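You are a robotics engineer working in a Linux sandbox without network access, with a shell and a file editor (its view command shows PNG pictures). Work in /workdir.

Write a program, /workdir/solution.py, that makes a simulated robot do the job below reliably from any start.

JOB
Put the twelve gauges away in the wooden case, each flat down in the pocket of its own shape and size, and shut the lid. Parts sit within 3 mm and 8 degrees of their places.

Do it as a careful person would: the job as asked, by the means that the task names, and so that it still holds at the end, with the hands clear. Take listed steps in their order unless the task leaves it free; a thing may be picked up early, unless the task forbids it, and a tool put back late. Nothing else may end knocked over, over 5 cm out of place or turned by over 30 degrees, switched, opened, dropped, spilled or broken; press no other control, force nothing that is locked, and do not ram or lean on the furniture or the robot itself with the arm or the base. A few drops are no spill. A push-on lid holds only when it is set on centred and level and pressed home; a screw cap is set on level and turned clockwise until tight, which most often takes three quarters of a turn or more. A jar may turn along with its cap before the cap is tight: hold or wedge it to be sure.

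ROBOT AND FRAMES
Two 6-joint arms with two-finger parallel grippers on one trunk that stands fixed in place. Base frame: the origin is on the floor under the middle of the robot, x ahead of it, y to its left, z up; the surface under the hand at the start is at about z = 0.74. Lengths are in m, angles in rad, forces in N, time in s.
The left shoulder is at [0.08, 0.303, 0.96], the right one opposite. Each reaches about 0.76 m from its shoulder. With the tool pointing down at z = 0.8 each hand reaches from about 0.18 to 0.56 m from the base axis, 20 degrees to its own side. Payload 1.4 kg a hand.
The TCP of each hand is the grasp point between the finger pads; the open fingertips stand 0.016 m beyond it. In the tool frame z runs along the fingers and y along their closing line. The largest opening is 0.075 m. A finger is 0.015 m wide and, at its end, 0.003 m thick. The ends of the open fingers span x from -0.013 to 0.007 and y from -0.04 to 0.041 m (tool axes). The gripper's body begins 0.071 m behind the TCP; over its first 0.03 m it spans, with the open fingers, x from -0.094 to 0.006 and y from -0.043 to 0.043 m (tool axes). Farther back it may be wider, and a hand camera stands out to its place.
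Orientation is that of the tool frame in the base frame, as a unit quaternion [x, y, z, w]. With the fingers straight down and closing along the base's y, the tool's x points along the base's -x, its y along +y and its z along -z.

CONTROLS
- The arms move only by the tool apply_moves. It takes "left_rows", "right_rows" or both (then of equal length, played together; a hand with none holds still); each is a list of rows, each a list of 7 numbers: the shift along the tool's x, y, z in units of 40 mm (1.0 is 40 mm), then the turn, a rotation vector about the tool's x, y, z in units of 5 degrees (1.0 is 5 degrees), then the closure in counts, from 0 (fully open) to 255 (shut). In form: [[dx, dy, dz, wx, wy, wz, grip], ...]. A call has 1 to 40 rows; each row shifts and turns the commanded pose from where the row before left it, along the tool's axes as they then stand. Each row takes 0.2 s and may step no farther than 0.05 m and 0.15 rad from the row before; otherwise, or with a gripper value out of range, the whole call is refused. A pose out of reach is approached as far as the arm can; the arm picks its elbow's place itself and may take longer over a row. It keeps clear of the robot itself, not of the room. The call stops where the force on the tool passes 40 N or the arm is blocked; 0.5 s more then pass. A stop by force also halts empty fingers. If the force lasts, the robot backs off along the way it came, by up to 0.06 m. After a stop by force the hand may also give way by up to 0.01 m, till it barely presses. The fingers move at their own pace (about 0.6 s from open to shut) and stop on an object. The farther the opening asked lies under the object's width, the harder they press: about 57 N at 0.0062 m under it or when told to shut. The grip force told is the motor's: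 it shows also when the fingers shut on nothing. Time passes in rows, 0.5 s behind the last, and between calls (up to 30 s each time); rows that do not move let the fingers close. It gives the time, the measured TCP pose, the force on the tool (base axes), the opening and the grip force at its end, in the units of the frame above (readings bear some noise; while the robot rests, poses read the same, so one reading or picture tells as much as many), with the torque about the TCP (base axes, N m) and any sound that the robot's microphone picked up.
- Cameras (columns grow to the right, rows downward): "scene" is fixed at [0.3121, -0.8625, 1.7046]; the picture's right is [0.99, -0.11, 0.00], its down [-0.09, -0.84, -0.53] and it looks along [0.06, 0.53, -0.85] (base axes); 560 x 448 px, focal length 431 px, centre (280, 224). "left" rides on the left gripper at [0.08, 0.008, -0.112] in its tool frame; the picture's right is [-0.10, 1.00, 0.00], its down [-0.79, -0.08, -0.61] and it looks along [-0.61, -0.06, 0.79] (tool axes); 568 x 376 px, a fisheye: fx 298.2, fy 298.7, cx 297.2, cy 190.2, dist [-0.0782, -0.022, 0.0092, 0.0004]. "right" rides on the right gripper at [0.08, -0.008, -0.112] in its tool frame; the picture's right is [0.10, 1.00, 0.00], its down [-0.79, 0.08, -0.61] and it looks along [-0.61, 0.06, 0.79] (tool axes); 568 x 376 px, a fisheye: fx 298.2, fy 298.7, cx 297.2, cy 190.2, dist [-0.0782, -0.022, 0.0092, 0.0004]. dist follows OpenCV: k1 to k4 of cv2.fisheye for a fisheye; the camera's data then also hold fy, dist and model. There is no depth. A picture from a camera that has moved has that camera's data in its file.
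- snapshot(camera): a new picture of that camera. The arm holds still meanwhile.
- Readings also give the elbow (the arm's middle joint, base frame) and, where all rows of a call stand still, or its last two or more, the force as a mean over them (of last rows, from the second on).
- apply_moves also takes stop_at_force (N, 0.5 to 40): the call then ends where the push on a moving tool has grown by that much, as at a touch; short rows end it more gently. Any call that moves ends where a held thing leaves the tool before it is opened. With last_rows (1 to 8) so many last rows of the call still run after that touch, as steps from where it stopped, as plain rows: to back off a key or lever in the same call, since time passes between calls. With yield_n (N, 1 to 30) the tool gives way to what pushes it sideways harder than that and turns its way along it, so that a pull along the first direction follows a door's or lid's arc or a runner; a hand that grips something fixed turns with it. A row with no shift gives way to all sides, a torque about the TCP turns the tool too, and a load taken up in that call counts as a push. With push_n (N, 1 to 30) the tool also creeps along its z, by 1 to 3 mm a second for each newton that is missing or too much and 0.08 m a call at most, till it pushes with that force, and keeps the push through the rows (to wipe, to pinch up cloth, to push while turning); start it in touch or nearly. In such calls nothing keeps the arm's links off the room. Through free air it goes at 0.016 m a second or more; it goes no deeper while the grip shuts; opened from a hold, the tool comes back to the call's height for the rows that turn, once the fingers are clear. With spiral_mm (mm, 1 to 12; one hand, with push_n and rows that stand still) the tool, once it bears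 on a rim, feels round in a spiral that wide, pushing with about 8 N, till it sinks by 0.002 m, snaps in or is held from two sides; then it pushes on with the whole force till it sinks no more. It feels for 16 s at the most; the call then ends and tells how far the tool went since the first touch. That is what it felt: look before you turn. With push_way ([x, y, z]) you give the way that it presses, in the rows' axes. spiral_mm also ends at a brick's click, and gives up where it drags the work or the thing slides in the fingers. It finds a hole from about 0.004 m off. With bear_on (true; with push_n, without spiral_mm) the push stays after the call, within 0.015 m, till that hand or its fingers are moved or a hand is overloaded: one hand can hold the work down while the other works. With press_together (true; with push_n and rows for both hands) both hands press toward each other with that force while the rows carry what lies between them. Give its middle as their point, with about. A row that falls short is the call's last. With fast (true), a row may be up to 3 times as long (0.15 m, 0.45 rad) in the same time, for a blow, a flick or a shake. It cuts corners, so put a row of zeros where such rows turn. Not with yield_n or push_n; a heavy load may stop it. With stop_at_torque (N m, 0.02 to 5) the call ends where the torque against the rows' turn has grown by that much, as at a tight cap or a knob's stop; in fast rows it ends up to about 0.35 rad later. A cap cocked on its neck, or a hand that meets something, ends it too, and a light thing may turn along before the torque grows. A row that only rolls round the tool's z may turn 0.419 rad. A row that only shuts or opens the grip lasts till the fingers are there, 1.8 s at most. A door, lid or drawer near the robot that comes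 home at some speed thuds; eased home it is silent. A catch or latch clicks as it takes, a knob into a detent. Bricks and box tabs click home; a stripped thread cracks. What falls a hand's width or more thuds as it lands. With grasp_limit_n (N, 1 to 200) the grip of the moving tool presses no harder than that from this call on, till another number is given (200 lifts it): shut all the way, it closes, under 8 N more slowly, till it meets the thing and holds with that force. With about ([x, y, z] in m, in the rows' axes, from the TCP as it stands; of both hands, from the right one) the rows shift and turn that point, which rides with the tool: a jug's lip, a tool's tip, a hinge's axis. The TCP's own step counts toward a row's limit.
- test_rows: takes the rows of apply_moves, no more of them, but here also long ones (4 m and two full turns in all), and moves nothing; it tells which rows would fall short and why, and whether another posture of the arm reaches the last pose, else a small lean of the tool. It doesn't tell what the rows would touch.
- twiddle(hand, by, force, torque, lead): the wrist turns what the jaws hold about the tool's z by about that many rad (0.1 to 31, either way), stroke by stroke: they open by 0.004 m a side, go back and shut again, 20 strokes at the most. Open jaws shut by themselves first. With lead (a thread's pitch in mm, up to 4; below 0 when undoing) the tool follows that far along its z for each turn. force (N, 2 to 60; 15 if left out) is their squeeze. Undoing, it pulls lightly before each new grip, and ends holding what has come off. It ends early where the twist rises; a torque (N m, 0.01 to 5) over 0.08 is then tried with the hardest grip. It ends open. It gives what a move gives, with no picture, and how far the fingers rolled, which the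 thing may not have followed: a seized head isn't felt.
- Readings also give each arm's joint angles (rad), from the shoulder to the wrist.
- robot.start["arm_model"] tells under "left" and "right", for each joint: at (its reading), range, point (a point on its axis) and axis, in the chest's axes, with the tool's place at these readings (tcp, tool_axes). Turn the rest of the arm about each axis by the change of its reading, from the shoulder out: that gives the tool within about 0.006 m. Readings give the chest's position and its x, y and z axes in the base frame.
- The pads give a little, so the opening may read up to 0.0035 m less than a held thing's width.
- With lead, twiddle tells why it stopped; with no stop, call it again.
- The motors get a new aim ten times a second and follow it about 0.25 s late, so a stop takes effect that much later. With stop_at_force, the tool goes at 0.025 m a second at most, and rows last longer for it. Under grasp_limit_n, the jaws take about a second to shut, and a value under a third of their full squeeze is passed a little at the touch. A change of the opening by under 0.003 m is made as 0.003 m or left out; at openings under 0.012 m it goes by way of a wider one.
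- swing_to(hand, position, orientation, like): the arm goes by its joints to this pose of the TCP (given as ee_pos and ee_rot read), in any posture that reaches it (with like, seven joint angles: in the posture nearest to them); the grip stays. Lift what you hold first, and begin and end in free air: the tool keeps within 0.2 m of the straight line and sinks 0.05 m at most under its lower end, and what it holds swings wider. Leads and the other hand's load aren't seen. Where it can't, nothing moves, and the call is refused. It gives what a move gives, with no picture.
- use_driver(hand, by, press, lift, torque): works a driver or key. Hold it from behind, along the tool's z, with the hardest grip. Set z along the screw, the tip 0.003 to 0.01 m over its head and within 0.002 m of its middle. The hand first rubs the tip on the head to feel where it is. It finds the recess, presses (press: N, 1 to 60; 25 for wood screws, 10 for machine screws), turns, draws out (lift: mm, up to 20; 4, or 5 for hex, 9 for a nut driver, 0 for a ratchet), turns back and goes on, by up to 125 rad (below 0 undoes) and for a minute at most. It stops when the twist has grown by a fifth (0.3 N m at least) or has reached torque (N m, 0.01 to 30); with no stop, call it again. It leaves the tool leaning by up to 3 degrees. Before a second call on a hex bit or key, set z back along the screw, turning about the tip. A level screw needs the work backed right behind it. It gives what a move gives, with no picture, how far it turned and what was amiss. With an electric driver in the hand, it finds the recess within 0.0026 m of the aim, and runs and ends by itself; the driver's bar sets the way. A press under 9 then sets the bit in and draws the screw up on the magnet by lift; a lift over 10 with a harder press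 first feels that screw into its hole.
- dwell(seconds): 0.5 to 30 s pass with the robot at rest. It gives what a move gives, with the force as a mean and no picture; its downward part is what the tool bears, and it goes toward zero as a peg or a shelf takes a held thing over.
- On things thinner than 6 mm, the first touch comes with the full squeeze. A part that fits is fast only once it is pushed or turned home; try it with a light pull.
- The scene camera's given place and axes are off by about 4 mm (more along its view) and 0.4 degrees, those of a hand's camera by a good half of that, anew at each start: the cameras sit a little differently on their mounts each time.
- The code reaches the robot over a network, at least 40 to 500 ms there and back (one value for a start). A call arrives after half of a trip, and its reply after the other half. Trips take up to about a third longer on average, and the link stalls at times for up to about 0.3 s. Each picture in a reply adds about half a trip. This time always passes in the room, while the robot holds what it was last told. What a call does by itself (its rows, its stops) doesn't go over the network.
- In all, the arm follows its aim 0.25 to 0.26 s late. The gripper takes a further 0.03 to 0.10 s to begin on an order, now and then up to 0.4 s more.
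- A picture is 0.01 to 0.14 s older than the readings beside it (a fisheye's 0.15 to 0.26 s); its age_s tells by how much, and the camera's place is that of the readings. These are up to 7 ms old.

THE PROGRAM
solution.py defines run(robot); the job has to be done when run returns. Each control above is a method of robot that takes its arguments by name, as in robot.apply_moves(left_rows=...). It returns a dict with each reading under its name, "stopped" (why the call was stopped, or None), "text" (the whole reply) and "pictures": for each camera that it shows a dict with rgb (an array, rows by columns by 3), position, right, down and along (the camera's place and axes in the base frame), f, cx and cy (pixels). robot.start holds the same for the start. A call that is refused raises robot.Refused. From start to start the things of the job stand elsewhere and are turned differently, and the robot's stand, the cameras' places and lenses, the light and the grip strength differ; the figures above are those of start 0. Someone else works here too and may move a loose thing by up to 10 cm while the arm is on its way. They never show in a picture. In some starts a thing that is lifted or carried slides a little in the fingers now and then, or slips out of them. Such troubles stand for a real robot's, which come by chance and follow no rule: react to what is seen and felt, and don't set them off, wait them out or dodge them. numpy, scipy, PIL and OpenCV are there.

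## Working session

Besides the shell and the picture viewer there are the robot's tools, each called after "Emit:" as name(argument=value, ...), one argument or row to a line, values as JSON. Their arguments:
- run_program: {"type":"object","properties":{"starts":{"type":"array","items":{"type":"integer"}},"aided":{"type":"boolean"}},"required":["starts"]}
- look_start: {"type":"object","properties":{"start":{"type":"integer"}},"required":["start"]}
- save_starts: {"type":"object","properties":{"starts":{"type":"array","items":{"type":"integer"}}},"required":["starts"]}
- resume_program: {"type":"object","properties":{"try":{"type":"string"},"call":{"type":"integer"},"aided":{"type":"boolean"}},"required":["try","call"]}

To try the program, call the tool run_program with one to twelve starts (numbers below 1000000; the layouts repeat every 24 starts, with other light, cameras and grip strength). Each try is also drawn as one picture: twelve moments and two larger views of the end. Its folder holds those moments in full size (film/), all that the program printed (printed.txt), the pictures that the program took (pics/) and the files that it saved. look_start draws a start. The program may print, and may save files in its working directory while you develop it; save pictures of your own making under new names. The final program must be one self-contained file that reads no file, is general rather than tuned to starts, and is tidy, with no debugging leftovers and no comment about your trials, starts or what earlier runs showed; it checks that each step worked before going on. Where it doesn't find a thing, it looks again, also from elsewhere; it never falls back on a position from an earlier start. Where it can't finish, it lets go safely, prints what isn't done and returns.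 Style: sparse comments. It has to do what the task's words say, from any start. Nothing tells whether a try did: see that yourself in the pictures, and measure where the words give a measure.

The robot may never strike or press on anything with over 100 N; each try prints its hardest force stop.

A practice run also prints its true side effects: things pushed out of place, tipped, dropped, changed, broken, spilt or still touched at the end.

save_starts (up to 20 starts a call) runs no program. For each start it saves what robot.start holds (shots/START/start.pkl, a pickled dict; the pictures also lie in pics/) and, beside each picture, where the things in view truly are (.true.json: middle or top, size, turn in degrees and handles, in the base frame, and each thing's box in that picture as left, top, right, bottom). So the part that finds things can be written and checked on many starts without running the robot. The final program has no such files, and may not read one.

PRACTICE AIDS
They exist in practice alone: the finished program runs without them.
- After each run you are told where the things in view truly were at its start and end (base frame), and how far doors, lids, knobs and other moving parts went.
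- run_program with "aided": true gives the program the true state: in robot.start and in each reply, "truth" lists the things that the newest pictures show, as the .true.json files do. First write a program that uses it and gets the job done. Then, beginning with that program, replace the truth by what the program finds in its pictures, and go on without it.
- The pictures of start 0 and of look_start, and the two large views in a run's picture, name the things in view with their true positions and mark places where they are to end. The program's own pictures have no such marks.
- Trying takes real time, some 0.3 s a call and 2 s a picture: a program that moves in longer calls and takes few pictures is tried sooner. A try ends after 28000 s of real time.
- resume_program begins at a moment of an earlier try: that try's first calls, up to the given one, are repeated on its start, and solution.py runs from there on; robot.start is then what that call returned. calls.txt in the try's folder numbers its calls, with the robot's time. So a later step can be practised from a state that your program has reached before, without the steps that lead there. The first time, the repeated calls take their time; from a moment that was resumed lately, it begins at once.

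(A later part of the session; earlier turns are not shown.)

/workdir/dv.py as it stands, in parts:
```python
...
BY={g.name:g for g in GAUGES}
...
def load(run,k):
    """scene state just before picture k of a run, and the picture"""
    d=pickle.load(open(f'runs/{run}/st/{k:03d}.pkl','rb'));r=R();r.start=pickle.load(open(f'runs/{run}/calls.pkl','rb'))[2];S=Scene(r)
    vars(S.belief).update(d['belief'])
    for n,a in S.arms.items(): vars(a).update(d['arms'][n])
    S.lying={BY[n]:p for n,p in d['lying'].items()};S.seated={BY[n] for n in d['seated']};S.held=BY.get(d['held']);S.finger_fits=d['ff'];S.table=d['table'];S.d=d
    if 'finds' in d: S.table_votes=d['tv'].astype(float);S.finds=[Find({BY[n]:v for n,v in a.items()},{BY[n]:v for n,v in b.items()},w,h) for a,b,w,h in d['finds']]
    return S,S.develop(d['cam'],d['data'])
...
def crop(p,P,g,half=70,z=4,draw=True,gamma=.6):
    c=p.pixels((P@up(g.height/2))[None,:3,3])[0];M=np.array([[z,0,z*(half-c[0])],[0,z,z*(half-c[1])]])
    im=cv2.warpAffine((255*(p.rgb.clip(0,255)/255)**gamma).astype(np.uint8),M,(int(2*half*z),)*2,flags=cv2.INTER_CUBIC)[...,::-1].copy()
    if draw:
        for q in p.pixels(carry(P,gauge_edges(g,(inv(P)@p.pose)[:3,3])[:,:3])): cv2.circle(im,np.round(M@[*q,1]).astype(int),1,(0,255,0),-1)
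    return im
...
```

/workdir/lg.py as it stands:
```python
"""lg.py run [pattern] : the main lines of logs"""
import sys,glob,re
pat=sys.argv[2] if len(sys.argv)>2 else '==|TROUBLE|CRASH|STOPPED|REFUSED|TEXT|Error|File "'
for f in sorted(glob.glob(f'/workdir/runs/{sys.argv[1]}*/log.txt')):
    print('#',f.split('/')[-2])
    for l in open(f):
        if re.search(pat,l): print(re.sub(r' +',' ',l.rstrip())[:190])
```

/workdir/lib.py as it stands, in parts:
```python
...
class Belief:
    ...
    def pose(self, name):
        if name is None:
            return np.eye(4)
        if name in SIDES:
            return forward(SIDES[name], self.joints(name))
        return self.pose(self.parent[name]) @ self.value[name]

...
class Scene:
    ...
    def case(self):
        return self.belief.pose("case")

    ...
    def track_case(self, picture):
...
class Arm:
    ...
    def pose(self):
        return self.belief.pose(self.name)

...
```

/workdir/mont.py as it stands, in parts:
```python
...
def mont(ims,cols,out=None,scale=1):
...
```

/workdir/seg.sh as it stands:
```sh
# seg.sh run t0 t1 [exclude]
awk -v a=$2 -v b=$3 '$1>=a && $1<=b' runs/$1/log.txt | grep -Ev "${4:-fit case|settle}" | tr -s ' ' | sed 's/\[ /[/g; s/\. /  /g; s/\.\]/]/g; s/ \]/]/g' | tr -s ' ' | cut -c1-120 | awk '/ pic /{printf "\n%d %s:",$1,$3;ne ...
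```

Emit:
run_program(
  starts=[119,135,143,159,167,183,191,158,166,182,165,207],
  aided=true,
)

```text
start 119: the program ran to its end; ended at 1570 s after 710 calls; force stops 0; side effects: none; picture: runs/023_start119/film.png
truly, at the start (base frame, m): gauge case middle [0.455, -0.088, 0.756], turned -89.0 degrees; long gauge block middle [0.627, 0.39, 0.752], turned 13.0 degrees; medium gauge block middle [0.737, -0.168, 0.752], turned 10.0 degrees; short gauge block middle [0.334, 0.168, 0.752], turned 44.0 degrees; vee block middle [0.46, -0.392, 0.754], turned 77.0 degrees; large ring gauge middle [0.626, -0.409, 0.752], turned 137.0 degrees; medium ring gauge middle [0.434, 0.277, 0.752], turned 117.0 degrees; small ring gauge middle [0.407, -0.545, 0.752], turned 49.0 degrees; hexagon gauge middle [0.391, 0.406, 0.752], turned -152.0 degrees; angle gauge middle [0.356, -0.4, 0.752], turned 69.0 degrees; large master sphere middle [0.531, 0.195, 0.773], turned 154.0 degrees; medium master sphere middle [0.719, 0.113, 0.757], turned 117.0 degrees; small master sphere middle [0.553, 0.37, 0.754], turned 140.0 degrees; sphere rest middle [0.541, 0.209, 0.746], turned -106.0 degrees; gauge case lid middle [0.626, -0.084, 0.863], turned to 112.0 degrees (shut 0.0, open 112.0)
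truly, at the end (base frame, m): gauge case middle [0.432, -0.087, 0.756], turned -89.0 degrees; long gauge block middle [0.362, 0.019, 0.772], turned -89.0 degrees; medium gauge block middle [0.363, -0.067, 0.772], turned -89.0 degrees; short gauge block middle [0.365, -0.133, 0.776], turned 91.0 degrees; vee block middle [0.371, -0.205, 0.774], turned 91.0 degrees; large ring gauge middle [0.425, 0.025, 0.772], turned -162.0 degrees; medium ring gauge middle [0.427, -0.062, 0.772], turned -45.0 degrees; small ring gauge middle [0.427, -0.134, 0.772], turned 98.0 degrees; hexagon gauge middle [0.434, -0.203, 0.772], turned 31.0 degrees; angle gauge middle [0.5, -0.202, 0.772], turned -90.0 degrees; large master sphere middle [0.498, 0.026, 0.78], turned 35.0 degrees; medium master sphere middle [0.499, -0.049, 0.778], turned -44.0 degrees; small master sphere middle [0.499, -0.122, 0.776], turned 176.0 degrees; sphere rest middle [0.541, 0.209, 0.746], turned -106.0 degrees; gauge case lid middle [0.431, -0.087, 0.798], turned to -0.0 degrees (shut 0.0, open 112.0)
truly, parts that move: gauge case lid turns from 0 (shut) to 112 (open) degrees: 112 at the start, -0 to 112 on the way, -0 at the end
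All twelve gauges are in their pockets and the lid is shut.

start 135: the program ran to its end; ended at 884 s after 446 calls; force stops 0; side effects: none; picture: runs/023_start135/film.png
truly, at the start (base frame, m): gauge case middle [0.54, -0.149, 0.756], turned -76.0 degrees; long gauge block middle [0.341, 0.07, 0.752], turned 133.0 degrees; medium gauge block middle [0.558, -0.44, 0.752], turned 180.0 degrees; short gauge block middle [0.499, 0.255, 0.752], turned -19.0 degrees; vee block middle [0.334, -0.105, 0.754], turned 23.0 degrees; large ring gauge middle [0.337, -0.511, 0.752], turned 161.0 degrees; medium ring gauge middle [0.336, -0.022, 0.752], turned 21.0 degrees; small ring gauge middle [0.53, -0.56, 0.752], turned -108.0 degrees; hexagon gauge middle [0.354, 0.181, 0.752], turned -66.0 degrees; angle gauge middle [0.349, -0.257, 0.752], turned -150.0 degrees; large master sphere middle [0.64, 0.297, 0.761], turned 75.0 degrees; medium master sphere middle [0.737, 0.174, 0.757], turned 121.0 degrees; small master sphere middle [0.479, 0.081, 0.754], turned -96.0 degrees; sphere rest middle [0.58, 0.166, 0.746], turned -90.0 degrees
truly, at the end (base frame, m): gauge case middle [0.539, -0.153, 0.756], turned -77.0 degrees; long gauge block middle [0.448, -0.063, 0.772], turned 103.0 degrees; medium gauge block middle [0.467, -0.146, 0.772], turned 103.0 degrees; short gauge block middle [0.483, -0.212, 0.772], turned -77.0 degrees; vee block middle [0.502, -0.28, 0.774], turned -77.0 degrees; large ring gauge middle [0.508, -0.045, 0.772], turned -36.0 degrees; medium ring gauge middle [0.527, -0.129, 0.772], turned 92.0 degrees; small ring gauge middle [0.545, -0.198, 0.772], turned 100.0 degrees; hexagon gauge middle [0.564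, -0.266, 0.772], turned -137.0 degrees; angle gauge middle [0.629, -0.251, 0.772], turned -77.0 degrees; large master sphere middle [0.579, -0.028, 0.78], turned 43.0 degrees; medium master sphere middle [0.597, -0.102, 0.778], turned 118.0 degrees; small master sphere middle [0.614, -0.173, 0.776], turned 4.0 degrees; gauge case lid middle [0.538, -0.153, 0.798], turned to -0.0 degrees (shut 0.0, open 112.0)
truly, parts that move: gauge case lid turns from 0 (shut) to 112 (open) degrees: 112 at the start, -0 to 112 on the way, -0 at the end
All twelve gauges are in their pockets and the lid is shut.

start 143: the program ran to its end; ended at 1412 s after 637 calls; force stops 0; side effects: none; picture: runs/023_start143/film.png
truly, at the start (base frame, m): gauge case middle [0.455, -0.088, 0.756], turned -89.0 degrees; long gauge block middle [0.627, 0.39, 0.752], turned 13.0 degrees; medium gauge block middle [0.737, -0.168, 0.752], turned 10.0 degrees; short gauge block middle [0.334, 0.168, 0.752], turned 44.0 degrees; vee block middle [0.46, -0.393, 0.754], turned 77.0 degrees; large ring gauge middle [0.625, -0.41, 0.752], turned 137.0 degrees; medium ring gauge middle [0.434, 0.277, 0.752], turned 117.0 degrees; small ring gauge middle [0.407, -0.545, 0.752], turned 49.0 degrees; hexagon gauge middle [0.391, 0.406, 0.752], turned -152.0 degrees; angle gauge middle [0.356, -0.4, 0.752], turned 69.0 degrees; large master sphere middle [0.532, 0.195, 0.773], turned 154.0 degrees; medium master sphere middle [0.719, 0.113, 0.757], turned 117.0 degrees; small master sphere middle [0.553, 0.369, 0.754], turned 140.0 degrees; sphere rest middle [0.541, 0.209, 0.746], turned -106.0 degrees
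truly, at the end (base frame, m): gauge case middle [0.434, -0.083, 0.756], turned -91.0 degrees; long gauge block middle [0.368, 0.026, 0.772], turned -92.0 degrees; medium gauge block middle [0.367, -0.059, 0.772], turned -91.0 degrees; short gauge block middle [0.366, -0.127, 0.772], turned 89.0 degrees; vee block middle [0.367, -0.198, 0.774], turned 88.0 degrees; large ring gauge middle [0.432, 0.029, 0.772], turned -164.0 degrees; medium ring gauge middle [0.43, -0.057, 0.772], turned 107.0 degrees; small ring gauge middle [0.427, -0.129, 0.772], turned 110.0 degrees; hexagon gauge middle [0.432, -0.199, 0.772], turned 149.0 degrees; angle gauge middle [0.497, -0.2, 0.772], turned -92.0 degrees; large master sphere middle [0.504, 0.028, 0.78], turned 33.0 degrees; medium master sphere middle [0.503, -0.05, 0.778], turned -44.0 degrees; small master sphere middle [0.5, -0.12, 0.776], turned 20.0 degrees; sphere rest middle [0.541, 0.209, 0.746], turned -106.0 degrees; gauge case lid middle [0.433, -0.083, 0.798], turned to -0.0 degrees (shut 0.0, open 112.0)
truly, parts that move: gauge case lid turns from 0 (shut) to 112 (open) degrees: 112 at the start, -0 to 112 on the way, -0 at the end
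All twelve gauges are in their pockets and the lid is shut.

start 159: the program ran to its end; ended at 1048 s after 488 calls; force stops 0; side effects: none; picture: runs/023_start159/film.png
truly, at the start (base frame, m): gauge case middle [0.54, -0.149, 0.756], turned -76.0 degrees; long gauge block middle [0.341, 0.07, 0.752], turned 133.0 degrees; medium gauge block middle [0.558, -0.44, 0.752], turned 180.0 degrees; short gauge block middle [0.499, 0.255, 0.752], turned -19.0 degrees; vee block middle [0.334, -0.105, 0.754], turned 23.0 degrees; large ring gauge middle [0.337, -0.511, 0.752], turned 161.0 degrees; medium ring gauge middle [0.336, -0.022, 0.752], turned 21.0 degrees; small ring gauge middle [0.53, -0.56, 0.752], turned -108.0 degrees; hexagon gauge middle [0.354, 0.181, 0.752], turned -66.0 degrees; angle gauge middle [0.349, -0.257, 0.752], turned -150.0 degrees; large master sphere middle [0.64, 0.297, 0.761], turned 75.0 degrees; medium master sphere middle [0.737, 0.174, 0.757], turned 121.0 degrees; small master sphere middle [0.479, 0.081, 0.754], turned -96.0 degrees; sphere rest middle [0.58, 0.166, 0.746], turned -90.0 degrees; gauge case lid middle [0.706, -0.109, 0.863], turned to 112.0 degrees (shut 0.0, open 112.0)
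truly, at the end (base frame, m): gauge case middle [0.536, -0.152, 0.756], turned -78.0 degrees; long gauge block middle [0.446, -0.062, 0.772], turned 102.0 degrees; medium gauge block middle [0.465, -0.145, 0.772], turned 102.0 degrees; short gauge block middle [0.479, -0.21, 0.772], turned -78.0 degrees; vee block middle [0.498, -0.279, 0.774], turned -78.0 degrees; large ring gauge middle [0.508, -0.044, 0.772], turned -37.0 degrees; medium ring gauge middle [0.526, -0.127, 0.772], turned 92.0 degrees; small ring gauge middle [0.541, -0.199, 0.772], turned -58.0 degrees; hexagon gauge middle [0.561, -0.266, 0.772], turned -138.0 degrees; angle gauge middle [0.625, -0.251, 0.772], turned -78.0 degrees; large master sphere middle [0.578, -0.027, 0.78], turned 42.0 degrees; medium master sphere middle [0.596, -0.104, 0.778], turned 117.0 degrees; small master sphere middle [0.61, -0.174, 0.776], turned -37.0 degrees; gauge case lid middle [0.535, -0.152, 0.798], turned to -0.0 degrees (shut 0.0, open 112.0)
truly, parts that move: gauge case lid turns from 0 (shut) to 112 (open) degrees: 112 at the start, -0 to 112 on the way, -0 at the end
All twelve gauges are in their pockets and the lid is shut.

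start 167: the program ran to its end; ended at 1506 s after 691 calls; force stops 0; side effects: none; picture: runs/023_start167/film.png
truly, at the start (base frame, m): gauge case middle [0.455, -0.088, 0.756], turned -89.0 degrees; long gauge block middle [0.627, 0.39, 0.752], turned 13.0 degrees; medium gauge block middle [0.737, -0.168, 0.752], turned 10.0 degrees; short gauge block middle [0.334, 0.168, 0.752], turned 44.0 degrees; vee block middle [0.46, -0.393, 0.754], turned 77.0 degrees; large ring gauge middle [0.625, -0.41, 0.752], turned 137.0 degrees; medium ring gauge middle [0.434, 0.277, 0.752], turned 117.0 degrees; small ring gauge middle [0.407, -0.545, 0.752], turned 49.0 degrees; hexagon gauge middle [0.391, 0.406, 0.752], turned -152.0 degrees; angle gauge middle [0.356, -0.4, 0.752], turned 69.0 degrees; large master sphere middle [0.532, 0.195, 0.773], turned 154.0 degrees; medium master sphere middle [0.719, 0.113, 0.757], turned 117.0 degrees; small master sphere middle [0.553, 0.369, 0.754], turned 140.0 degrees; gauge case lid middle [0.626, -0.085, 0.863], turned to 112.0 degrees (shut 0.0, open 112.0); sphere rest middle [0.541, 0.209, 0.746], turned -106.0 degrees
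truly, at the end (base frame, m): gauge case middle [0.458, -0.083, 0.756], turned -100.0 degrees; long gauge block middle [0.41, 0.035, 0.772], turned -100.0 degrees; medium gauge block middle [0.737, -0.168, 0.752], turned 10.0 degrees; short gauge block middle [0.383, -0.115, 0.772], turned 80.0 degrees; vee block middle [0.374, -0.186, 0.774], turned 79.0 degrees; large ring gauge middle [0.474, 0.028, 0.772], turned -172.0 degrees; medium ring gauge middle [0.457, -0.057, 0.772], turned -27.0 degrees; small ring gauge middle [0.444, -0.128, 0.772], turned 116.0 degrees; hexagon gauge middle [0.437, -0.197, 0.772], turned 139.0 degrees; angle gauge middle [0.501, -0.209, 0.772], turned -101.0 degrees; large master sphere middle [0.545, 0.015, 0.78], turned 23.0 degrees; medium master sphere middle [0.533, -0.06, 0.778], turned 92.0 degrees; small master sphere middle [0.518, -0.13, 0.776], turned -153.0 degrees; sphere rest middle [0.541, 0.209, 0.746], turned -106.0 degrees; gauge case lid middle [0.457, -0.083, 0.798], turned to -0.0 degrees (shut 0.0, open 112.0)
truly, parts that move: gauge case lid turns from 0 (shut) to 112 (open) degrees: 112 at the start, -0 to 112 on the way, -0 at the end
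Not done: the medium gauge block is not in its pocket

start 183: the program ran to its end; ended at 1111 s after 493 calls; force stops 0; side effects: none; picture: runs/023_start183/film.png
truly, at the start (base frame, m): gauge case middle [0.54, -0.149, 0.756], turned -76.0 degrees; long gauge block middle [0.341, 0.07, 0.752], turned 133.0 degrees; medium gauge block middle [0.558, -0.44, 0.752], turned 180.0 degrees; short gauge block middle [0.499, 0.255, 0.752], turned -19.0 degrees; vee block middle [0.334, -0.105, 0.754], turned 23.0 degrees; large ring gauge middle [0.337, -0.511, 0.752], turned 161.0 degrees; medium ring gauge middle [0.336, -0.022, 0.752], turned 21.0 degrees; small ring gauge middle [0.53, -0.56, 0.752], turned -108.0 degrees; hexagon gauge middle [0.354, 0.181, 0.752], turned -66.0 degrees; angle gauge middle [0.349, -0.257, 0.752], turned -150.0 degrees; large master sphere middle [0.64, 0.297, 0.761], turned 75.0 degrees; medium master sphere middle [0.737, 0.174, 0.757], turned 121.0 degrees; small master sphere middle [0.479, 0.081, 0.754], turned -96.0 degrees; display unit middle [0.467, 0.712, 0.762], turned -94.0 degrees; gauge case lid middle [0.706, -0.109, 0.863], turned to 112.0 degrees (shut 0.0, open 112.0); test ball middle [0.541, 0.712, 0.764], turned -90.0 degrees
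truly, at the end (base frame, m): gauge case middle [0.537, -0.153, 0.756], turned -78.0 degrees; long gauge block middle [0.447, -0.063, 0.772], turned 102.0 degrees; medium gauge block middle [0.466, -0.146, 0.772], turned 103.0 degrees; short gauge block middle [0.48, -0.211, 0.772], turned -78.0 degrees; vee block middle [0.499, -0.28, 0.774], turned -77.0 degrees; large ring gauge middle [0.509, -0.044, 0.772], turned -22.0 degrees; medium ring gauge middle [0.527, -0.129, 0.772], turned 93.0 degrees; small ring gauge middle [0.542, -0.199, 0.772], turned -51.0 degrees; hexagon gauge middle [0.561, -0.266, 0.772], turned -138.0 degrees; angle gauge middle [0.627, -0.251, 0.772], turned -78.0 degrees; large master sphere middle [0.579, -0.029, 0.78], turned 43.0 degrees; medium master sphere middle [0.597, -0.103, 0.778], turned -45.0 degrees; small master sphere middle [0.61, -0.174, 0.776], turned 0.0 degrees; gauge case lid middle [0.536, -0.153, 0.798], turned to -0.0 degrees (shut 0.0, open 112.0)
truly, parts that move: gauge case lid turns from 0 (shut) to 112 (open) degrees: 112 at the start, -0 to 112 on the way, -0 at the end
All twelve gauges are in their pockets and the lid is shut.

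start 191: the program ran to its end; ended at 1669 s after 685 calls; force stops 0; side effects: none; picture: runs/023_start191/film.png
truly, at the start (base frame, m): gauge case middle [0.455, -0.088, 0.756], turned -89.0 degrees; long gauge block middle [0.627, 0.39, 0.752], turned 13.0 degrees; medium gauge block middle [0.737, -0.168, 0.752], turned 10.0 degrees; short gauge block middle [0.334, 0.168, 0.752], turned 44.0 degrees; vee block middle [0.46, -0.393, 0.754], turned 77.0 degrees; large ring gauge middle [0.625, -0.41, 0.752], turned 137.0 degrees; medium ring gauge middle [0.434, 0.277, 0.752], turned 117.0 degrees; small ring gauge middle [0.407, -0.545, 0.752], turned 49.0 degrees; hexagon gauge middle [0.391, 0.406, 0.752], turned -152.0 degrees; angle gauge middle [0.356, -0.4, 0.752], turned 69.0 degrees; large master sphere middle [0.532, 0.195, 0.773], turned 154.0 degrees; medium master sphere middle [0.719, 0.113, 0.757], turned 117.0 degrees; small master sphere middle [0.553, 0.369, 0.754], turned 140.0 degrees; sphere rest middle [0.541, 0.209, 0.746], turned -106.0 degrees; gauge case lid middle [0.626, -0.085, 0.863], turned to 112.0 degrees (shut 0.0, open 112.0)
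truly, at the end (base frame, m): gauge case middle [0.435, -0.087, 0.756], turned -89.0 degrees; long gauge block middle [0.365, 0.019, 0.772], turned -89.0 degrees; medium gauge block middle [0.366, -0.066, 0.772], turned -89.0 degrees; short gauge block middle [0.368, -0.133, 0.772], turned 91.0 degrees; vee block middle [0.374, -0.204, 0.774], turned 91.0 degrees; large ring gauge middle [0.428, 0.026, 0.772], turned -162.0 degrees; medium ring gauge middle [0.43, -0.06, 0.772], turned -47.0 degrees; small ring gauge middle [0.432, -0.133, 0.772], turned 60.0 degrees; hexagon gauge middle [0.438, -0.202, 0.772], turned 151.0 degrees; angle gauge middle [0.504, -0.202, 0.772], turned -88.0 degrees; large master sphere middle [0.5, 0.028, 0.78], turned 36.0 degrees; medium master sphere middle [0.502, -0.049, 0.778], turned 101.0 degrees; small master sphere middle [0.504, -0.122, 0.776], turned 173.0 degrees; sphere rest middle [0.541, 0.209, 0.746], turned -106.0 degrees; gauge case lid middle [0.435, -0.087, 0.798], turned to -0.0 degrees (shut 0.0, open 112.0)
truly, parts that move: gauge case lid turns from 0 (shut) to 112 (open) degrees: 112 at the start, -0 to 112 on the way, -0 at the end
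All twelve gauges are in their pockets and the lid is shut.

start 158: the program ran to its end; ended at 1424 s after 615 calls; force stops 0; side effects: none; picture: runs/023_start158/film.png
truly, at the start (base frame, m): gauge case middle [0.485, -0.11, 0.756], turned -171.0 degrees; long gauge block middle [0.302, 0.36, 0.752], turned 29.0 degrees; medium gauge block middle [0.295, -0.298, 0.752], turned -143.0 degrees; short gauge block middle [0.173, 0.191, 0.752], turned -158.0 degrees; vee block middle [0.205, -0.249, 0.754], turned 162.0 degrees; large ring gauge middle [0.249, -0.463, 0.752], turned 81.0 degrees; medium ring gauge middle [0.341, 0.276, 0.752], turned 177.0 degrees; small ring gauge middle [0.3, -0.378, 0.752], turned -28.0 degrees; hexagon gauge middle [0.246, 0.277, 0.752], turned 44.0 degrees; angle gauge middle [0.372, -0.29, 0.752], turned 34.0 degrees; large master sphere middle [0.44, 0.402, 0.761], turned 91.0 degrees; medium master sphere middle [0.23, 0.116, 0.757], turned -77.0 degrees; small master sphere middle [0.49, 0.096, 0.754], turned 82.0 degrees; gauge case lid middle [0.512, -0.279, 0.863], turned to 112.0 degrees (shut 0.0, open 112.0); sphere rest middle [0.43, 0.266, 0.746], turned -90.0 degrees
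truly, at the end (base frame, m): gauge case middle [0.485, -0.11, 0.756], turned -171.0 degrees; long gauge block middle [0.58, -0.025, 0.772], turned -171.0 degrees; medium gauge block middle [0.495, -0.039, 0.772], turned 9.0 degrees; short gauge block middle [0.429, -0.05, 0.772], turned -171.0 degrees; vee block middle [0.36, -0.066, 0.774], turned -170.0 degrees; large ring gauge middle [0.595, -0.087, 0.772], turned 90.0 degrees; medium ring gauge middle [0.51, -0.1, 0.772], turned 35.0 degrees; small ring gauge middle [0.439, -0.112, 0.772], turned -33.0 degrees; hexagon gauge middle [0.37, -0.128, 0.772], turned -51.0 degrees; angle gauge middle [0.38, -0.193, 0.772], turned -171.0 degrees; large master sphere middle [0.605, -0.16, 0.78], turned 112.0 degrees; medium master sphere middle [0.533, -0.172, 0.778], turned -19.0 degrees; small master sphere middle [0.46, -0.184, 0.776], turned 110.0 degrees; sphere rest middle [0.43, 0.266, 0.746], turned -90.0 degrees; gauge case lid middle [0.485, -0.109, 0.798], turned to -0.0 degrees (shut 0.0, open 112.0)
truly, parts that move: gauge case lid turns from 0 (shut) to 112 (open) degrees: 112 at the start, -0 to 112 on the way, -0 at the end
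All twelve gauges are in their pockets and the lid is shut.

start 166: the program ran to its end; ended at 1551 s after 657 calls; force stops 0; side effects: none; picture: runs/023_start166/film.png
truly, at the start (base frame, m): gauge case middle [0.419, -0.117, 0.756], turned -90.0 degrees; long gauge block middle [0.246, 0.057, 0.752], turned -23.0 degrees; medium gauge block middle [0.619, -0.219, 0.752], turned 92.0 degrees; short gauge block middle [0.652, -0.019, 0.752], turned 93.0 degrees; vee block middle [0.31, -0.454, 0.754], turned 73.0 degrees; large ring gauge middle [0.251, -0.339, 0.752], turned 137.0 degrees; medium ring gauge middle [0.229, 0.209, 0.752], turned -107.0 degrees; small ring gauge middle [0.27, -0.526, 0.752], turned -34.0 degrees; hexagon gauge middle [0.338, 0.345, 0.752], turned -96.0 degrees; angle gauge middle [0.252, -0.244, 0.752], turned -132.0 degrees; large master sphere middle [0.316, 0.254, 0.761], turned 150.0 degrees; medium master sphere middle [0.353, 0.168, 0.757], turned -112.0 degrees; small master sphere middle [0.401, 0.237, 0.754], turned -114.0 degrees; sphere rest middle [0.48, 0.216, 0.746], turned -90.0 degrees; gauge case lid middle [0.59, -0.117, 0.863], turned to 112.0 degrees (shut 0.0, open 112.0)
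truly, at the end (base frame, m): gauge case middle [0.417, -0.115, 0.756], turned -91.0 degrees; long gauge block middle [0.351, -0.006, 0.772], turned 89.0 degrees; medium gauge block middle [0.349, -0.091, 0.772], turned 89.0 degrees; short gauge block middle [0.348, -0.159, 0.772], turned -92.0 degrees; vee block middle [0.351, -0.23, 0.774], turned 89.0 degrees; large ring gauge middle [0.414, -0.003, 0.772], turned -73.0 degrees; medium ring gauge middle [0.413, -0.089, 0.772], turned 132.0 degrees; small ring gauge middle [0.411, -0.16, 0.772], turned 19.0 degrees; hexagon gauge middle [0.415, -0.231, 0.772], turned -151.0 degrees; angle gauge middle [0.481, -0.232, 0.772], turned -91.0 degrees; large master sphere middle [0.488, -0.004, 0.78], turned 29.0 degrees; medium master sphere middle [0.484, -0.081, 0.778], turned -52.0 degrees; small master sphere middle [0.485, -0.153, 0.776], turned -63.0 degrees; gauge case lid middle [0.416, -0.115, 0.798], turned to -0.0 degrees (shut 0.0, open 112.0); sphere rest middle [0.48, 0.216, 0.746], turned -90.0 degrees
truly, parts that move: gauge case lid turns from 0 (shut) to 112 (open) degrees: 112 at the start, -0 to 112 on the way, -0 at the end
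All twelve gauges are in their pockets and the lid is shut.

start 182: the program ran to its end; ended at 1512 s after 639 calls; force stops 0; side effects: none; picture: runs/023_start182/film.png
truly, at the start (base frame, m): gauge case middle [0.485, -0.11, 0.756], turned -171.0 degrees; long gauge block middle [0.302, 0.36, 0.752], turned 29.0 degrees; medium gauge block middle [0.295, -0.298, 0.752], turned -143.0 degrees; short gauge block middle [0.173, 0.191, 0.752], turned -158.0 degrees; vee block middle [0.205, -0.249, 0.754], turned 162.0 degrees; large ring gauge middle [0.249, -0.463, 0.752], turned 81.0 degrees; medium ring gauge middle [0.341, 0.276, 0.752], turned 177.0 degrees; small ring gauge middle [0.3, -0.378, 0.752], turned -28.0 degrees; hexagon gauge middle [0.246, 0.277, 0.752], turned 44.0 degrees; angle gauge middle [0.372, -0.29, 0.752], turned 34.0 degrees; large master sphere middle [0.44, 0.402, 0.761], turned 91.0 degrees; medium master sphere middle [0.23, 0.116, 0.757], turned -77.0 degrees; small master sphere middle [0.49, 0.096, 0.754], turned 82.0 degrees; gauge case lid middle [0.512, -0.279, 0.863], turned to 112.0 degrees (shut 0.0, open 112.0); sphere rest middle [0.43, 0.266, 0.746], turned -90.0 degrees
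truly, at the end (base frame, m): gauge case middle [0.485, -0.11, 0.756], turned -171.0 degrees; long gauge block middle [0.58, -0.026, 0.772], turned 9.0 degrees; medium gauge block middle [0.496, -0.039, 0.772], turned 9.0 degrees; short gauge block middle [0.43, -0.05, 0.772], turned -171.0 degrees; vee block middle [0.36, -0.065, 0.774], turned -171.0 degrees; large ring gauge middle [0.594, -0.087, 0.772], turned 90.0 degrees; medium ring gauge middle [0.51, -0.1, 0.772], turned 6.0 degrees; small ring gauge middle [0.438, -0.113, 0.772], turned -31.0 degrees; hexagon gauge middle [0.37, -0.128, 0.772], turned -50.0 degrees; angle gauge middle [0.379, -0.193, 0.772], turned -171.0 degrees; large master sphere middle [0.605, -0.159, 0.78], turned 98.0 degrees; medium master sphere middle [0.532, -0.172, 0.778], turned -38.0 degrees; small master sphere middle [0.459, -0.182, 0.776], turned 105.0 degrees; sphere rest middle [0.43, 0.266, 0.746], turned -90.0 degrees; gauge case lid middle [0.485, -0.109, 0.798], turned to -0.0 degrees (shut 0.0, open 112.0)
truly, parts that move: gauge case lid turns from 0 (shut) to 112 (open) degrees: 112 at the start, -0 to 112 on the way, -0 at the end
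All twelve gauges are in their pockets and the lid is shut.

start 165: the program ran to its end; ended at 1266 s after 618 calls; force stops 0; side effects: none; picture: runs/023_start165/film.png
truly, at the start (base frame, m): gauge case middle [0.634, -0.007, 0.756], turned 175.0 degrees; long gauge block middle [0.393, 0.223, 0.752], turned 4.0 degrees; medium gauge block middle [0.53, -0.173, 0.752], turned 145.0 degrees; short gauge block middle [0.393, 0.291, 0.752], turned 15.0 degrees; vee block middle [0.456, -0.346, 0.754], turned -52.0 degrees; large ring gauge middle [0.605, -0.339, 0.752], turned -176.0 degrees; medium ring gauge middle [0.547, 0.431, 0.752], turned -99.0 degrees; small ring gauge middle [0.329, -0.271, 0.752], turned -161.0 degrees; hexagon gauge middle [0.337, 0.362, 0.752], turned -177.0 degrees; angle gauge middle [0.333, -0.153, 0.752], turned -23.0 degrees; large master sphere middle [0.48, 0.316, 0.761], turned 97.0 degrees; medium master sphere middle [0.473, 0.392, 0.757], turned -25.0 degrees; small master sphere middle [0.334, 0.155, 0.754], turned -37.0 degrees; gauge case lid middle [0.619, -0.177, 0.863], turned to 112.0 degrees (shut 0.0, open 112.0); display unit middle [0.467, 0.812, 0.762], turned -94.0 degrees
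truly, at the end (base frame, m): gauge case middle [0.638, -0.005, 0.756], turned 173.0 degrees; long gauge block middle [0.753, 0.05, 0.772], turned -7.0 degrees; medium gauge block middle [0.668, 0.06, 0.772], turned 173.0 degrees; short gauge block middle [0.602, 0.068, 0.772], turned -8.0 degrees; vee block middle [0.531, 0.072, 0.774], turned 173.0 degrees; large ring gauge middle [0.75, -0.013, 0.772], turned -137.0 degrees; medium ring gauge middle [0.664, -0.003, 0.772], turned -169.0 degrees; small ring gauge middle [0.592, 0.005, 0.772], turned -80.0 degrees; hexagon gauge middle [0.522, 0.009, 0.772], turned -127.0 degrees; angle gauge middle [0.516, -0.057, 0.772], turned 174.0 degrees; large master sphere middle [0.74, -0.086, 0.78], turned 29.0 degrees; medium master sphere middle [0.664, -0.077, 0.778], turned -117.0 degrees; small master sphere middle [0.596, -0.069, 0.776], turned 149.0 degrees
truly, parts that move: gauge case lid turns from 0 (shut) to 112 (open) degrees: 112 at the start, -0 to 112 on the way, -0 at the end
All twelve gauges are in their pockets and the lid is shut.

start 207: the program ran to its end; ended at 1038 s after 465 calls; force stops 0; side effects: none; picture: runs/023_start207/film.png
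truly, at the start (base frame, m): gauge case middle [0.54, -0.149, 0.756], turned -76.0 degrees; long gauge block middle [0.341, 0.07, 0.752], turned 133.0 degrees; medium gauge block middle [0.558, -0.44, 0.752], turned 180.0 degrees; short gauge block middle [0.499, 0.255, 0.752], turned -19.0 degrees; vee block middle [0.334, -0.105, 0.754], turned 23.0 degrees; large ring gauge middle [0.337, -0.511, 0.752], turned 161.0 degrees; medium ring gauge middle [0.336, -0.022, 0.752], turned 21.0 degrees; small ring gauge middle [0.53, -0.56, 0.752], turned -108.0 degrees; hexagon gauge middle [0.354, 0.181, 0.752], turned -66.0 degrees; angle gauge middle [0.349, -0.257, 0.752], turned -150.0 degrees; large master sphere middle [0.64, 0.297, 0.761], turned 75.0 degrees; medium master sphere middle [0.737, 0.174, 0.757], turned 121.0 degrees; small master sphere middle [0.479, 0.081, 0.754], turned -96.0 degrees; sphere rest middle [0.58, 0.166, 0.746], turned -90.0 degrees; gauge case lid middle [0.706, -0.109, 0.863], turned to 112.0 degrees (shut 0.0, open 112.0)
truly, at the end (base frame, m): gauge case middle [0.536, -0.153, 0.756], turned -78.0 degrees; long gauge block middle [0.447, -0.062, 0.772], turned 103.0 degrees; medium gauge block middle [0.464, -0.146, 0.772], turned 102.0 degrees; short gauge block middle [0.479, -0.212, 0.772], turned -78.0 degrees; vee block middle [0.497, -0.28, 0.774], turned -78.0 degrees; large ring gauge middle [0.508, -0.044, 0.772], turned -23.0 degrees; medium ring gauge middle [0.525, -0.128, 0.772], turned -88.0 degrees; small ring gauge middle [0.541, -0.199, 0.772], turned -50.0 degrees; hexagon gauge middle [0.56, -0.267, 0.772], turned -138.0 degrees; angle gauge middle [0.625, -0.252, 0.772], turned -77.0 degrees; large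 master sphere middle [0.58, -0.03, 0.78], turned 42.0 degrees; medium master sphere middle [0.594, -0.102, 0.778], turned 116.0 degrees; small master sphere middle [0.611, -0.174, 0.776], turned 2.0 degrees; gauge case lid middle [0.535, -0.153, 0.798], turned to -0.0 degrees (shut 0.0, open 112.0)
truly, parts that move: gauge case lid turns from 0 (shut) to 112 (open) degrees: 112 at the start, -0 to 112 on the way, -0 at the end
All twelve gauges are in their pockets and the lid is shut.
```

```bash
cd /workdir; for s in 119 167; do python3 lg.py 023_start$s | sed 's/cpu .*extra [0-9]*//' | cut -c1-130; done; grep -h TROUBLE runs/023_*/log.txt | sed 's/^ *[0-9.]* //; s/@.*//' | sort | uniq -c | sort -rn
```

```text
# 023_start119
 10.3 == prepare [-0. 0. 0.] 
 10.3 == lid right [112. 0.] 0.05 [ 0. -223.5 14. ]
 72.8 == lid right [ 0.4 112. ] 0.05 [ 0. -223.5 14. ]
 111.8 TROUBLE the case has to make more room @prepare
 119.2 == prepare [ -1.1 -19.9 -1.8] 
 119.2 == slide right [-22. -93. -2.4] 6 2 expect [ -0.6 -20. 0. ] goal [ -0.6 -20. 0. ]
 161.9 == lid left [112. 45.8] 0.04 [-150. -197. 20.]
 225.0 == lid right [43.5 0. ] 0.05 [ 0. -229. 16.5]
 271.6 == medium gauge block right tilt 52 cost 17.0 [ 520. -540.] 
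 335.7 == lid right [ 0.2 112. ] 0.05 [ -0. -229. 16.5]
 380.0 == medium master sphere left tilt 0 cost 4.8 None 
 398.2 TROUBLE the medium master sphere is not to be seen @<lambda>>stow>transfer>pick>take
 404.0 == seek medium master sphere (np.float64(1.0), array([-0.4, -7.6, -3.4]))
 404.0 == medium master sphere left tilt 0 cost 6.6 None 
 465.0 == large ring gauge right tilt 28 cost 5.9 None 
 538.9 == angle gauge right tilt -20 cost 2.5 None 
 587.5 == small master sphere left tilt 0 cost 4.4 None 
 656.8 == medium ring gauge left tilt -16 cost 2.3 None 
 709.0 == small ring gauge right tilt -12 cost 2.3 None 
 760.8 == long gauge block left tilt 20 cost 5.0 None 
 855.8 == medium gauge block right tilt -12 cost 2.4 None 
 940.6 == hexagon gauge left tilt 36 cost 7.4 None 
 968.7 STOPPED call 437 stopped in row 7 (left hand): the held thing left the tool; the commanded pose is now the measured one
 969.5 TROUBLE stopped in row 7 (left hand): the held thing left the tool; the comman @<lambda>>stow>transfer>insert>carry_to>go>t
 974.3 == seek hexagon gauge False
 979.5 == seek hexagon gauge (np.float64(0.0), array([ 0.9, -6.2, 0. ]))
 979.5 == turn over hexagon gauge [1. 0. 0.] True 19 0.28156210154172245
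1020.5 == seek hexagon gauge (np.float64(1.0), array([-0.9, -2.4, -0. ]))
1020.5 == short gauge block left tilt -20 cost 3.5 None 
1051.7 STOPPED call 476 stopped in row 18 (left hand): the held thing left the tool; the commanded pose is now the measured one
1052.5 TROUBLE stopped in row 18 (left hand): the held thing left the tool; the comma @<lambda>>stow>transfer>insert>lower>approac
1067.1 == seek short gauge block False
1074.5 == seek short gauge block (np.float64(0.81), array([ -2.9, -6.3, -10.3]))
1074.5 == short gauge block right tilt -32 cost 5.1 None  !sgb 13mm 1deg
1242.0 == vee block right tilt -8 cost 2.3 None 
1253.1 TEXT right hand out of reach, approached as far as the arm can: row 1 (row 1: joint 4 at its end (1 is at the shoulder); sh
1253.9 TROUBLE out of reach @<lambda>>stow>transfer>pick>take>close_in>approach>send
1254.8 == vee block right tilt -8 cost 3.3 None 
1302.1 == large master sphere left tilt 0 cost 0.9 None 
1366.5 == hexagon gauge left tilt 0 cost 8.6 [320. 200.] 
1403.5 == hexagon gauge right tilt -20 cost 5.9 None 
1465.5 == lid left [111. 45.4] 0.04 [-150. -197. 20.]
1522.8 == lid right [44.2 0. ] 0.05 [ 0. -229. 16.5]
1570.4 == end 12 0.06810957782453511 
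# 023_start167
 18.8 == prepare [ -0.7 -20. 0. ] 
 18.8 == lid right [112. 0.] 0.05 [ 0. -223.5 14. ]
 67.6 TROUBLE something holds the hand up @prepare>clear_the_way>swing>stroke>close_in
 69.0 == prepare [ -0.9 -19.9 -1.2] 
 69.0 == lid left [111.2 0. ] 0.05 [ 0. -223.5 14. ]
 130.9 TROUBLE the grip has missed the lid @prepare>clear_the_way>swing>stroke
 132.5 == prepare [ -0.8 -20. -0.8] 
 132.5 == lid right [112. 0.] 0.05 [ 0. -223.5 14. ]
 199.7 TEXT right hand out of reach, approached as far as the arm can: row 4 (row 4: the arm would meet the robot's body; short by
 202.2 == medium gauge block right tilt 54 cost 19.9 [ 500. -500.] 
 229.0 TROUBLE something holds the hand up @prepare>clear_the_way>transfer>pick>take>close_in
 232.7 == prepare [ -0.1 0. -200.5]  !mgb 17mm 3deg !lrg 13mm 0deg
 232.7 == lid right [ 0.3 112. ] 0.05 [ 0. -223.5 14. ]
 286.0 == slide left [-108. -93. -2.4] 6 2 expect [ -7.3 12.2 -135.4] goal [ -1.7 4.3 -171.9]
 335.8 == lid right [112. 0.] 0.05 [ 0. -223.5 14. ]
 417.7 == medium gauge block right tilt 54 cost 18.4 [ 460. -300.]  !mgb 24mm 4deg
 468.5 TROUBLE the hand does not get to its place @prepare>clear_the_way>transfer>pick>take>close_in
 472.6 == prepare [ -7.7 12.6 -142.5]  !mgb 24mm 3deg
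 472.6 == medium gauge block right tilt 52 cost 20.7 [ 460. -300.]  !mgb 24mm 3deg
 484.0 TROUBLE the medium gauge block is not where it was @prepare>clear_the_way>transfer>pick>take
 487.8 == prepare [ -7.7 12.6 -142.5]  !lgb 17mm 3deg !vb 14mm 5deg !lrg 19mm 0deg !srg 19mm 0deg !hg 13mm 3deg !ag 14mm 3deg !mms
 487.8 == medium gauge block right tilt 52 cost 26.9 [ 480. -480.]  !lgb 17mm 3deg !vb 14mm 5deg !lrg 19mm 0deg !srg 19mm 0deg !hg
 497.4 STOPPED call 208 stopped in row 10 (right hand): the arm was blocked; the commanded pose is now the measured one
 498.1 TROUBLE stopped in row 10 (right hand): the arm was blocked; the commanded pos @prepare>clear_the_way>transfer>pick>take>lo
 501.7 == prepare [ -7.7 12.6 -142.5]  !lgb 22mm 4deg !mgb 12mm 3deg !vb 24mm 6deg !lrg 31mm 0deg !srg 32mm 0deg !hg 16mm 4deg !ag
 501.7 == medium gauge block right tilt 52 cost 23.0 [440. 180.]  !lgb 22mm 4deg !mgb 12mm 3deg !vb 24mm 6deg !lrg 31mm 0deg !srg 
 551.6 TROUBLE the hand does not get to its place @prepare>clear_the_way>transfer>pick>take>close_in
 554.7 == prepare [ -7.7 12.6 -142.5]  !lgb 22mm 4deg !mgb 18mm 2deg !vb 24mm 6deg !lrg 31mm 0deg !srg 32mm 0deg !hg 16mm 4deg !ag
 554.7 == lid right [ 0.5 112. ] 0.05 [ -0. -223.5 14. ]
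 598.3 TROUBLE something holds the hand up @prepare>clear_the_way>swing>stroke>close_in
 602.6 == prepare [ -4.7 2.5 -200.7]  !mgb 34mm 1deg
 602.6 == lid left [ 0.6 112. ] 0.05 [ 0. -223.5 14. ]
 624.8 TEXT left hand out of reach, approached as far as the arm can: row 2 (row 2: the arm would meet the robot's body; short by 
 633.6 TROUBLE out of reach @prepare>clear_the_way>swing>stroke>close_in>approach>send
 634.7 == prepare [ -4.7 2.5 -202.3]  !mgb 34mm 1deg
 634.7 == lid right [ 0.1 112. ] 0.05 [ 0. -223.5 14. ]
 693.2 == large master sphere left tilt 0 cost 1.3 None  !mgb 34mm 1deg
 759.6 == large ring gauge right tilt 24 cost 5.5 None  !mgb 34mm 1deg
 813.8 TROUBLE the hand does not get to its place @<lambda>>stow>transfer>pick>take>close_in
 817.8 STOPPED call 350 stopped in row 9 (right hand): the arm was blocked; the commanded pose is now the measured one
 818.5 TROUBLE stopped in row 9 (right hand): the arm was blocked; the commanded pose @recover>back_off>slide>follow>send
 819.3 == large ring gauge right tilt 36 cost 9.6 None  !mgb 34mm 1deg !lrg 33mm 0deg
 823.1 TROUBLE the large ring gauge is not where it was @<lambda>>stow>transfer>pick>take
 824.5 == angle gauge right tilt -24 cost 2.8 None  !mgb 34mm 1deg
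 877.0 == small ring gauge right tilt -12 cost 2.3 None  !mgb 33mm 1deg
 924.5 == medium ring gauge left tilt -16 cost 2.8 None  !mgb 33mm 1deg
 990.0 == long gauge block left tilt 20 cost 5.0 None  !mgb 33mm 1deg
1121.1 == hexagon gauge left tilt 36 cost 7.4 None  !mgb 33mm 1deg
1176.7 == small master sphere left tilt 0 cost 4.6 None  !mgb 33mm 1deg
1242.4 == short gauge block left tilt 12 cost 3.8 None  !mgb 33mm 1deg
1294.1 == vee block right tilt -8 cost 2.3 None  !mgb 33mm 1deg
1338.6 == medium master sphere left tilt 0 cost 4.8 None  !mgb 33mm 1deg
1396.7 == large ring gauge right tilt 32 cost 8.9 None  !mgb 33mm 1deg
1450.6 == prepare [ -5.4 2.7 -199.6]  !mgb 33mm 1deg
1450.6 == prepare [ -5.4 2.7 -199.6]  !mgb 33mm 1deg
1450.6 == lid right [112. 0.] 0.05 [ 0. -223.5 14. ]
1506.5 == end 11 0.33558215998500074  !mgb 33mm 1deg
      5 TROUBLE the hand does not get to its place 
      5 TROUBLE something holds the hand up 
      5 TROUBLE out of reach 
      3 TROUBLE the medium gauge block is not where it was 
      3 TROUBLE the angle gauge is not where it was 
      2 TROUBLE the medium master sphere is not to be seen 
      2 TROUBLE the case has to make more room 
      2 TROUBLE stopped in row 7 (left hand): the held thing left the tool; the comman 
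      1 TROUBLE the small ring gauge is not where it was 
      1 TROUBLE the medium ring gauge is not where it was 
      1 TROUBLE the medium gauge block is not to be seen 
      1 TROUBLE the large ring gauge is not where it was 
      1 TROUBLE the hexagon gauge is not to be seen 
      1 TROUBLE the grip has missed the lid 
      1 TROUBLE the angle gauge is not to be seen 
      1 TROUBLE stopped in row 9 (right hand): the arm was blocked; the commanded pose 
      1 TROUBLE stopped in row 8 (right hand): the held thing left the tool; the comma 
      1 TROUBLE stopped in row 18 (right hand): the held thing left the tool; the comm 
      1 TROUBLE stopped in row 18 (left hand): the held thing left the tool; the comma 
      1 TROUBLE stopped in row 15 (left hand): the held thing left the tool; the comma 
      1 TROUBLE stopped in row 14 (left hand): the arm was blocked; the commanded pose 
      1 TROUBLE stopped in row 10 (right hand): the arm was blocked; the commanded pos 
```

```bash
cd /workdir && ./seg.sh 023_start119 1074 1243 'fit case|  seek|settle|ends|pushed' | cut -c1-250; grep -h SITS runs/0{17,19,22,23}_*/log.txt | sed 's/.*SITS [a-z ]* //' | awk '{print $1}' | sort -n | awk '{c[int($1*20)/20]++}END{for(k in c)print k,c[k]}' | sort -n | tr '\n' ';'
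```

```text
1074 115: == seek short gauge block (np.float64(0.81), array([-2.9, -6.3, -10.3])) == short gauge block right tilt -32 cost 5.1 None cpu 105 mem 217/2246 extra 0 !sgb 13mm 1deg
1087 116: fit gauge 17/26 [-2.6 2.6 1.3 37.4 -7 -23.9]
1094 117: fit gauge 14/18 [0.4 0.4 -3.4 23.2 72.7 3.3] miss [4.6 -4.7 6 21.2 -44.3 12.2]
1099 118: fit gauge 14/18 [1.7 0.5 -2.6 6.1 2.4 0.5] miss [1 -1.2 3.8 9.9 -7.9 3 ]
1104 119: fit gauge 13/18 [0.2 -0.2 -2.8 4.6 0.1 1.7] miss [0 -0.7 1.7 -0.4 -0.2 -5.3] grip -1.0000000000000009
1132 120:
1138 121: rehearsal [2.6 5.9 9.1 15.7 -7.4 13.6]
1150 122: down 0 [8.2 4.8 21.4 31.2 -103.5 61.3] [6.9 5.1 15 ] False 0.01 [6.2 -0.4]
1160 123: down 1 [-1 -1.5 12 6.3 12.3 -16.8] [-1.2 -0.8 6 ] False 0.28 [1.1 0.5]
1168 124: down 2 [0.1 -1.2 11.9 0.3 10.9 -6.4] [-0.2 -0.8 6 ] False 0.01 [1 0.9]
1177 125: down 3 [1.3 -1.2 11.8 -5.2 6.3 -7.1] [0.8 -0.8 6 ] False 0.00 [1.2 0.4]
1185 126: down 4 [1.8 -0.9 11.7 -6.7 0.6 0.5] [1.8 -0.8 6 ] False 0.00 [1 0.7]
1191 127: rehearsal [4.1 4 5.6 7.4 -2.8 2.5]
1200 128: down 0 [-0.1 3.9 20.8 23.3 -35.5 28.6] [-0.1 4.2 15 ] False 0.00 [0 0]
1209 129: down 1 [-0.3 2.5 20.7 18 -25.9 11.9] [-1.1 3.2 15 ] False 0.00 [0.4 0.2]
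1218 130: down 2 [0.3 2.7 20.5 12.1 -12.1 0.6] [-0.1 3.2 15 ] False 0.00 [0.4 0.3]
1227 131: down 3 [1.2 2.4 20.6 8.1 -11.8 0.8] [0.9 2.2 15 ] False 0.00 [0.6 0.3]
1236 132: down 4 [0.8 -0.5 11.5 -17.6 10 -13.8] [0.8 0.2 5 ] False 0.99 [0.7 0.4]
1242 133: SITS short gauge block 0.76 17 [-1.2 0.8 0.1 -0.1 -0.1 -6.8] [0.8 0.2 5 ] == vee block right tilt -8 cost 2.3 None cpu 109 mem 217/2420 extra 1
0.5 1;0.55 6;0.6 21;0.65 30;0.7 31;0.75 81;0.8 87;0.85 82;0.9 101;0.95 48;1 71;
```

```bash
cd /workdir && cat > t75.py <<'EOF'
from dv import *
import lib;lib.log=lambda *a:0
ims=[];g=BY['short gauge block']
for k in (115,116,119,120,121,124,132,133):
    S,p=load('023_start119',k);S.track_case(p)
    P=S.belief.pose('gauge') if 116<k<133 else S.case@g.seat
    ims.append(crop(p,P,g,half=70,z=2.5))
mont(ims,4,'v/m.png')
EOF
python3 t75.py
```

```text
(no output)
```

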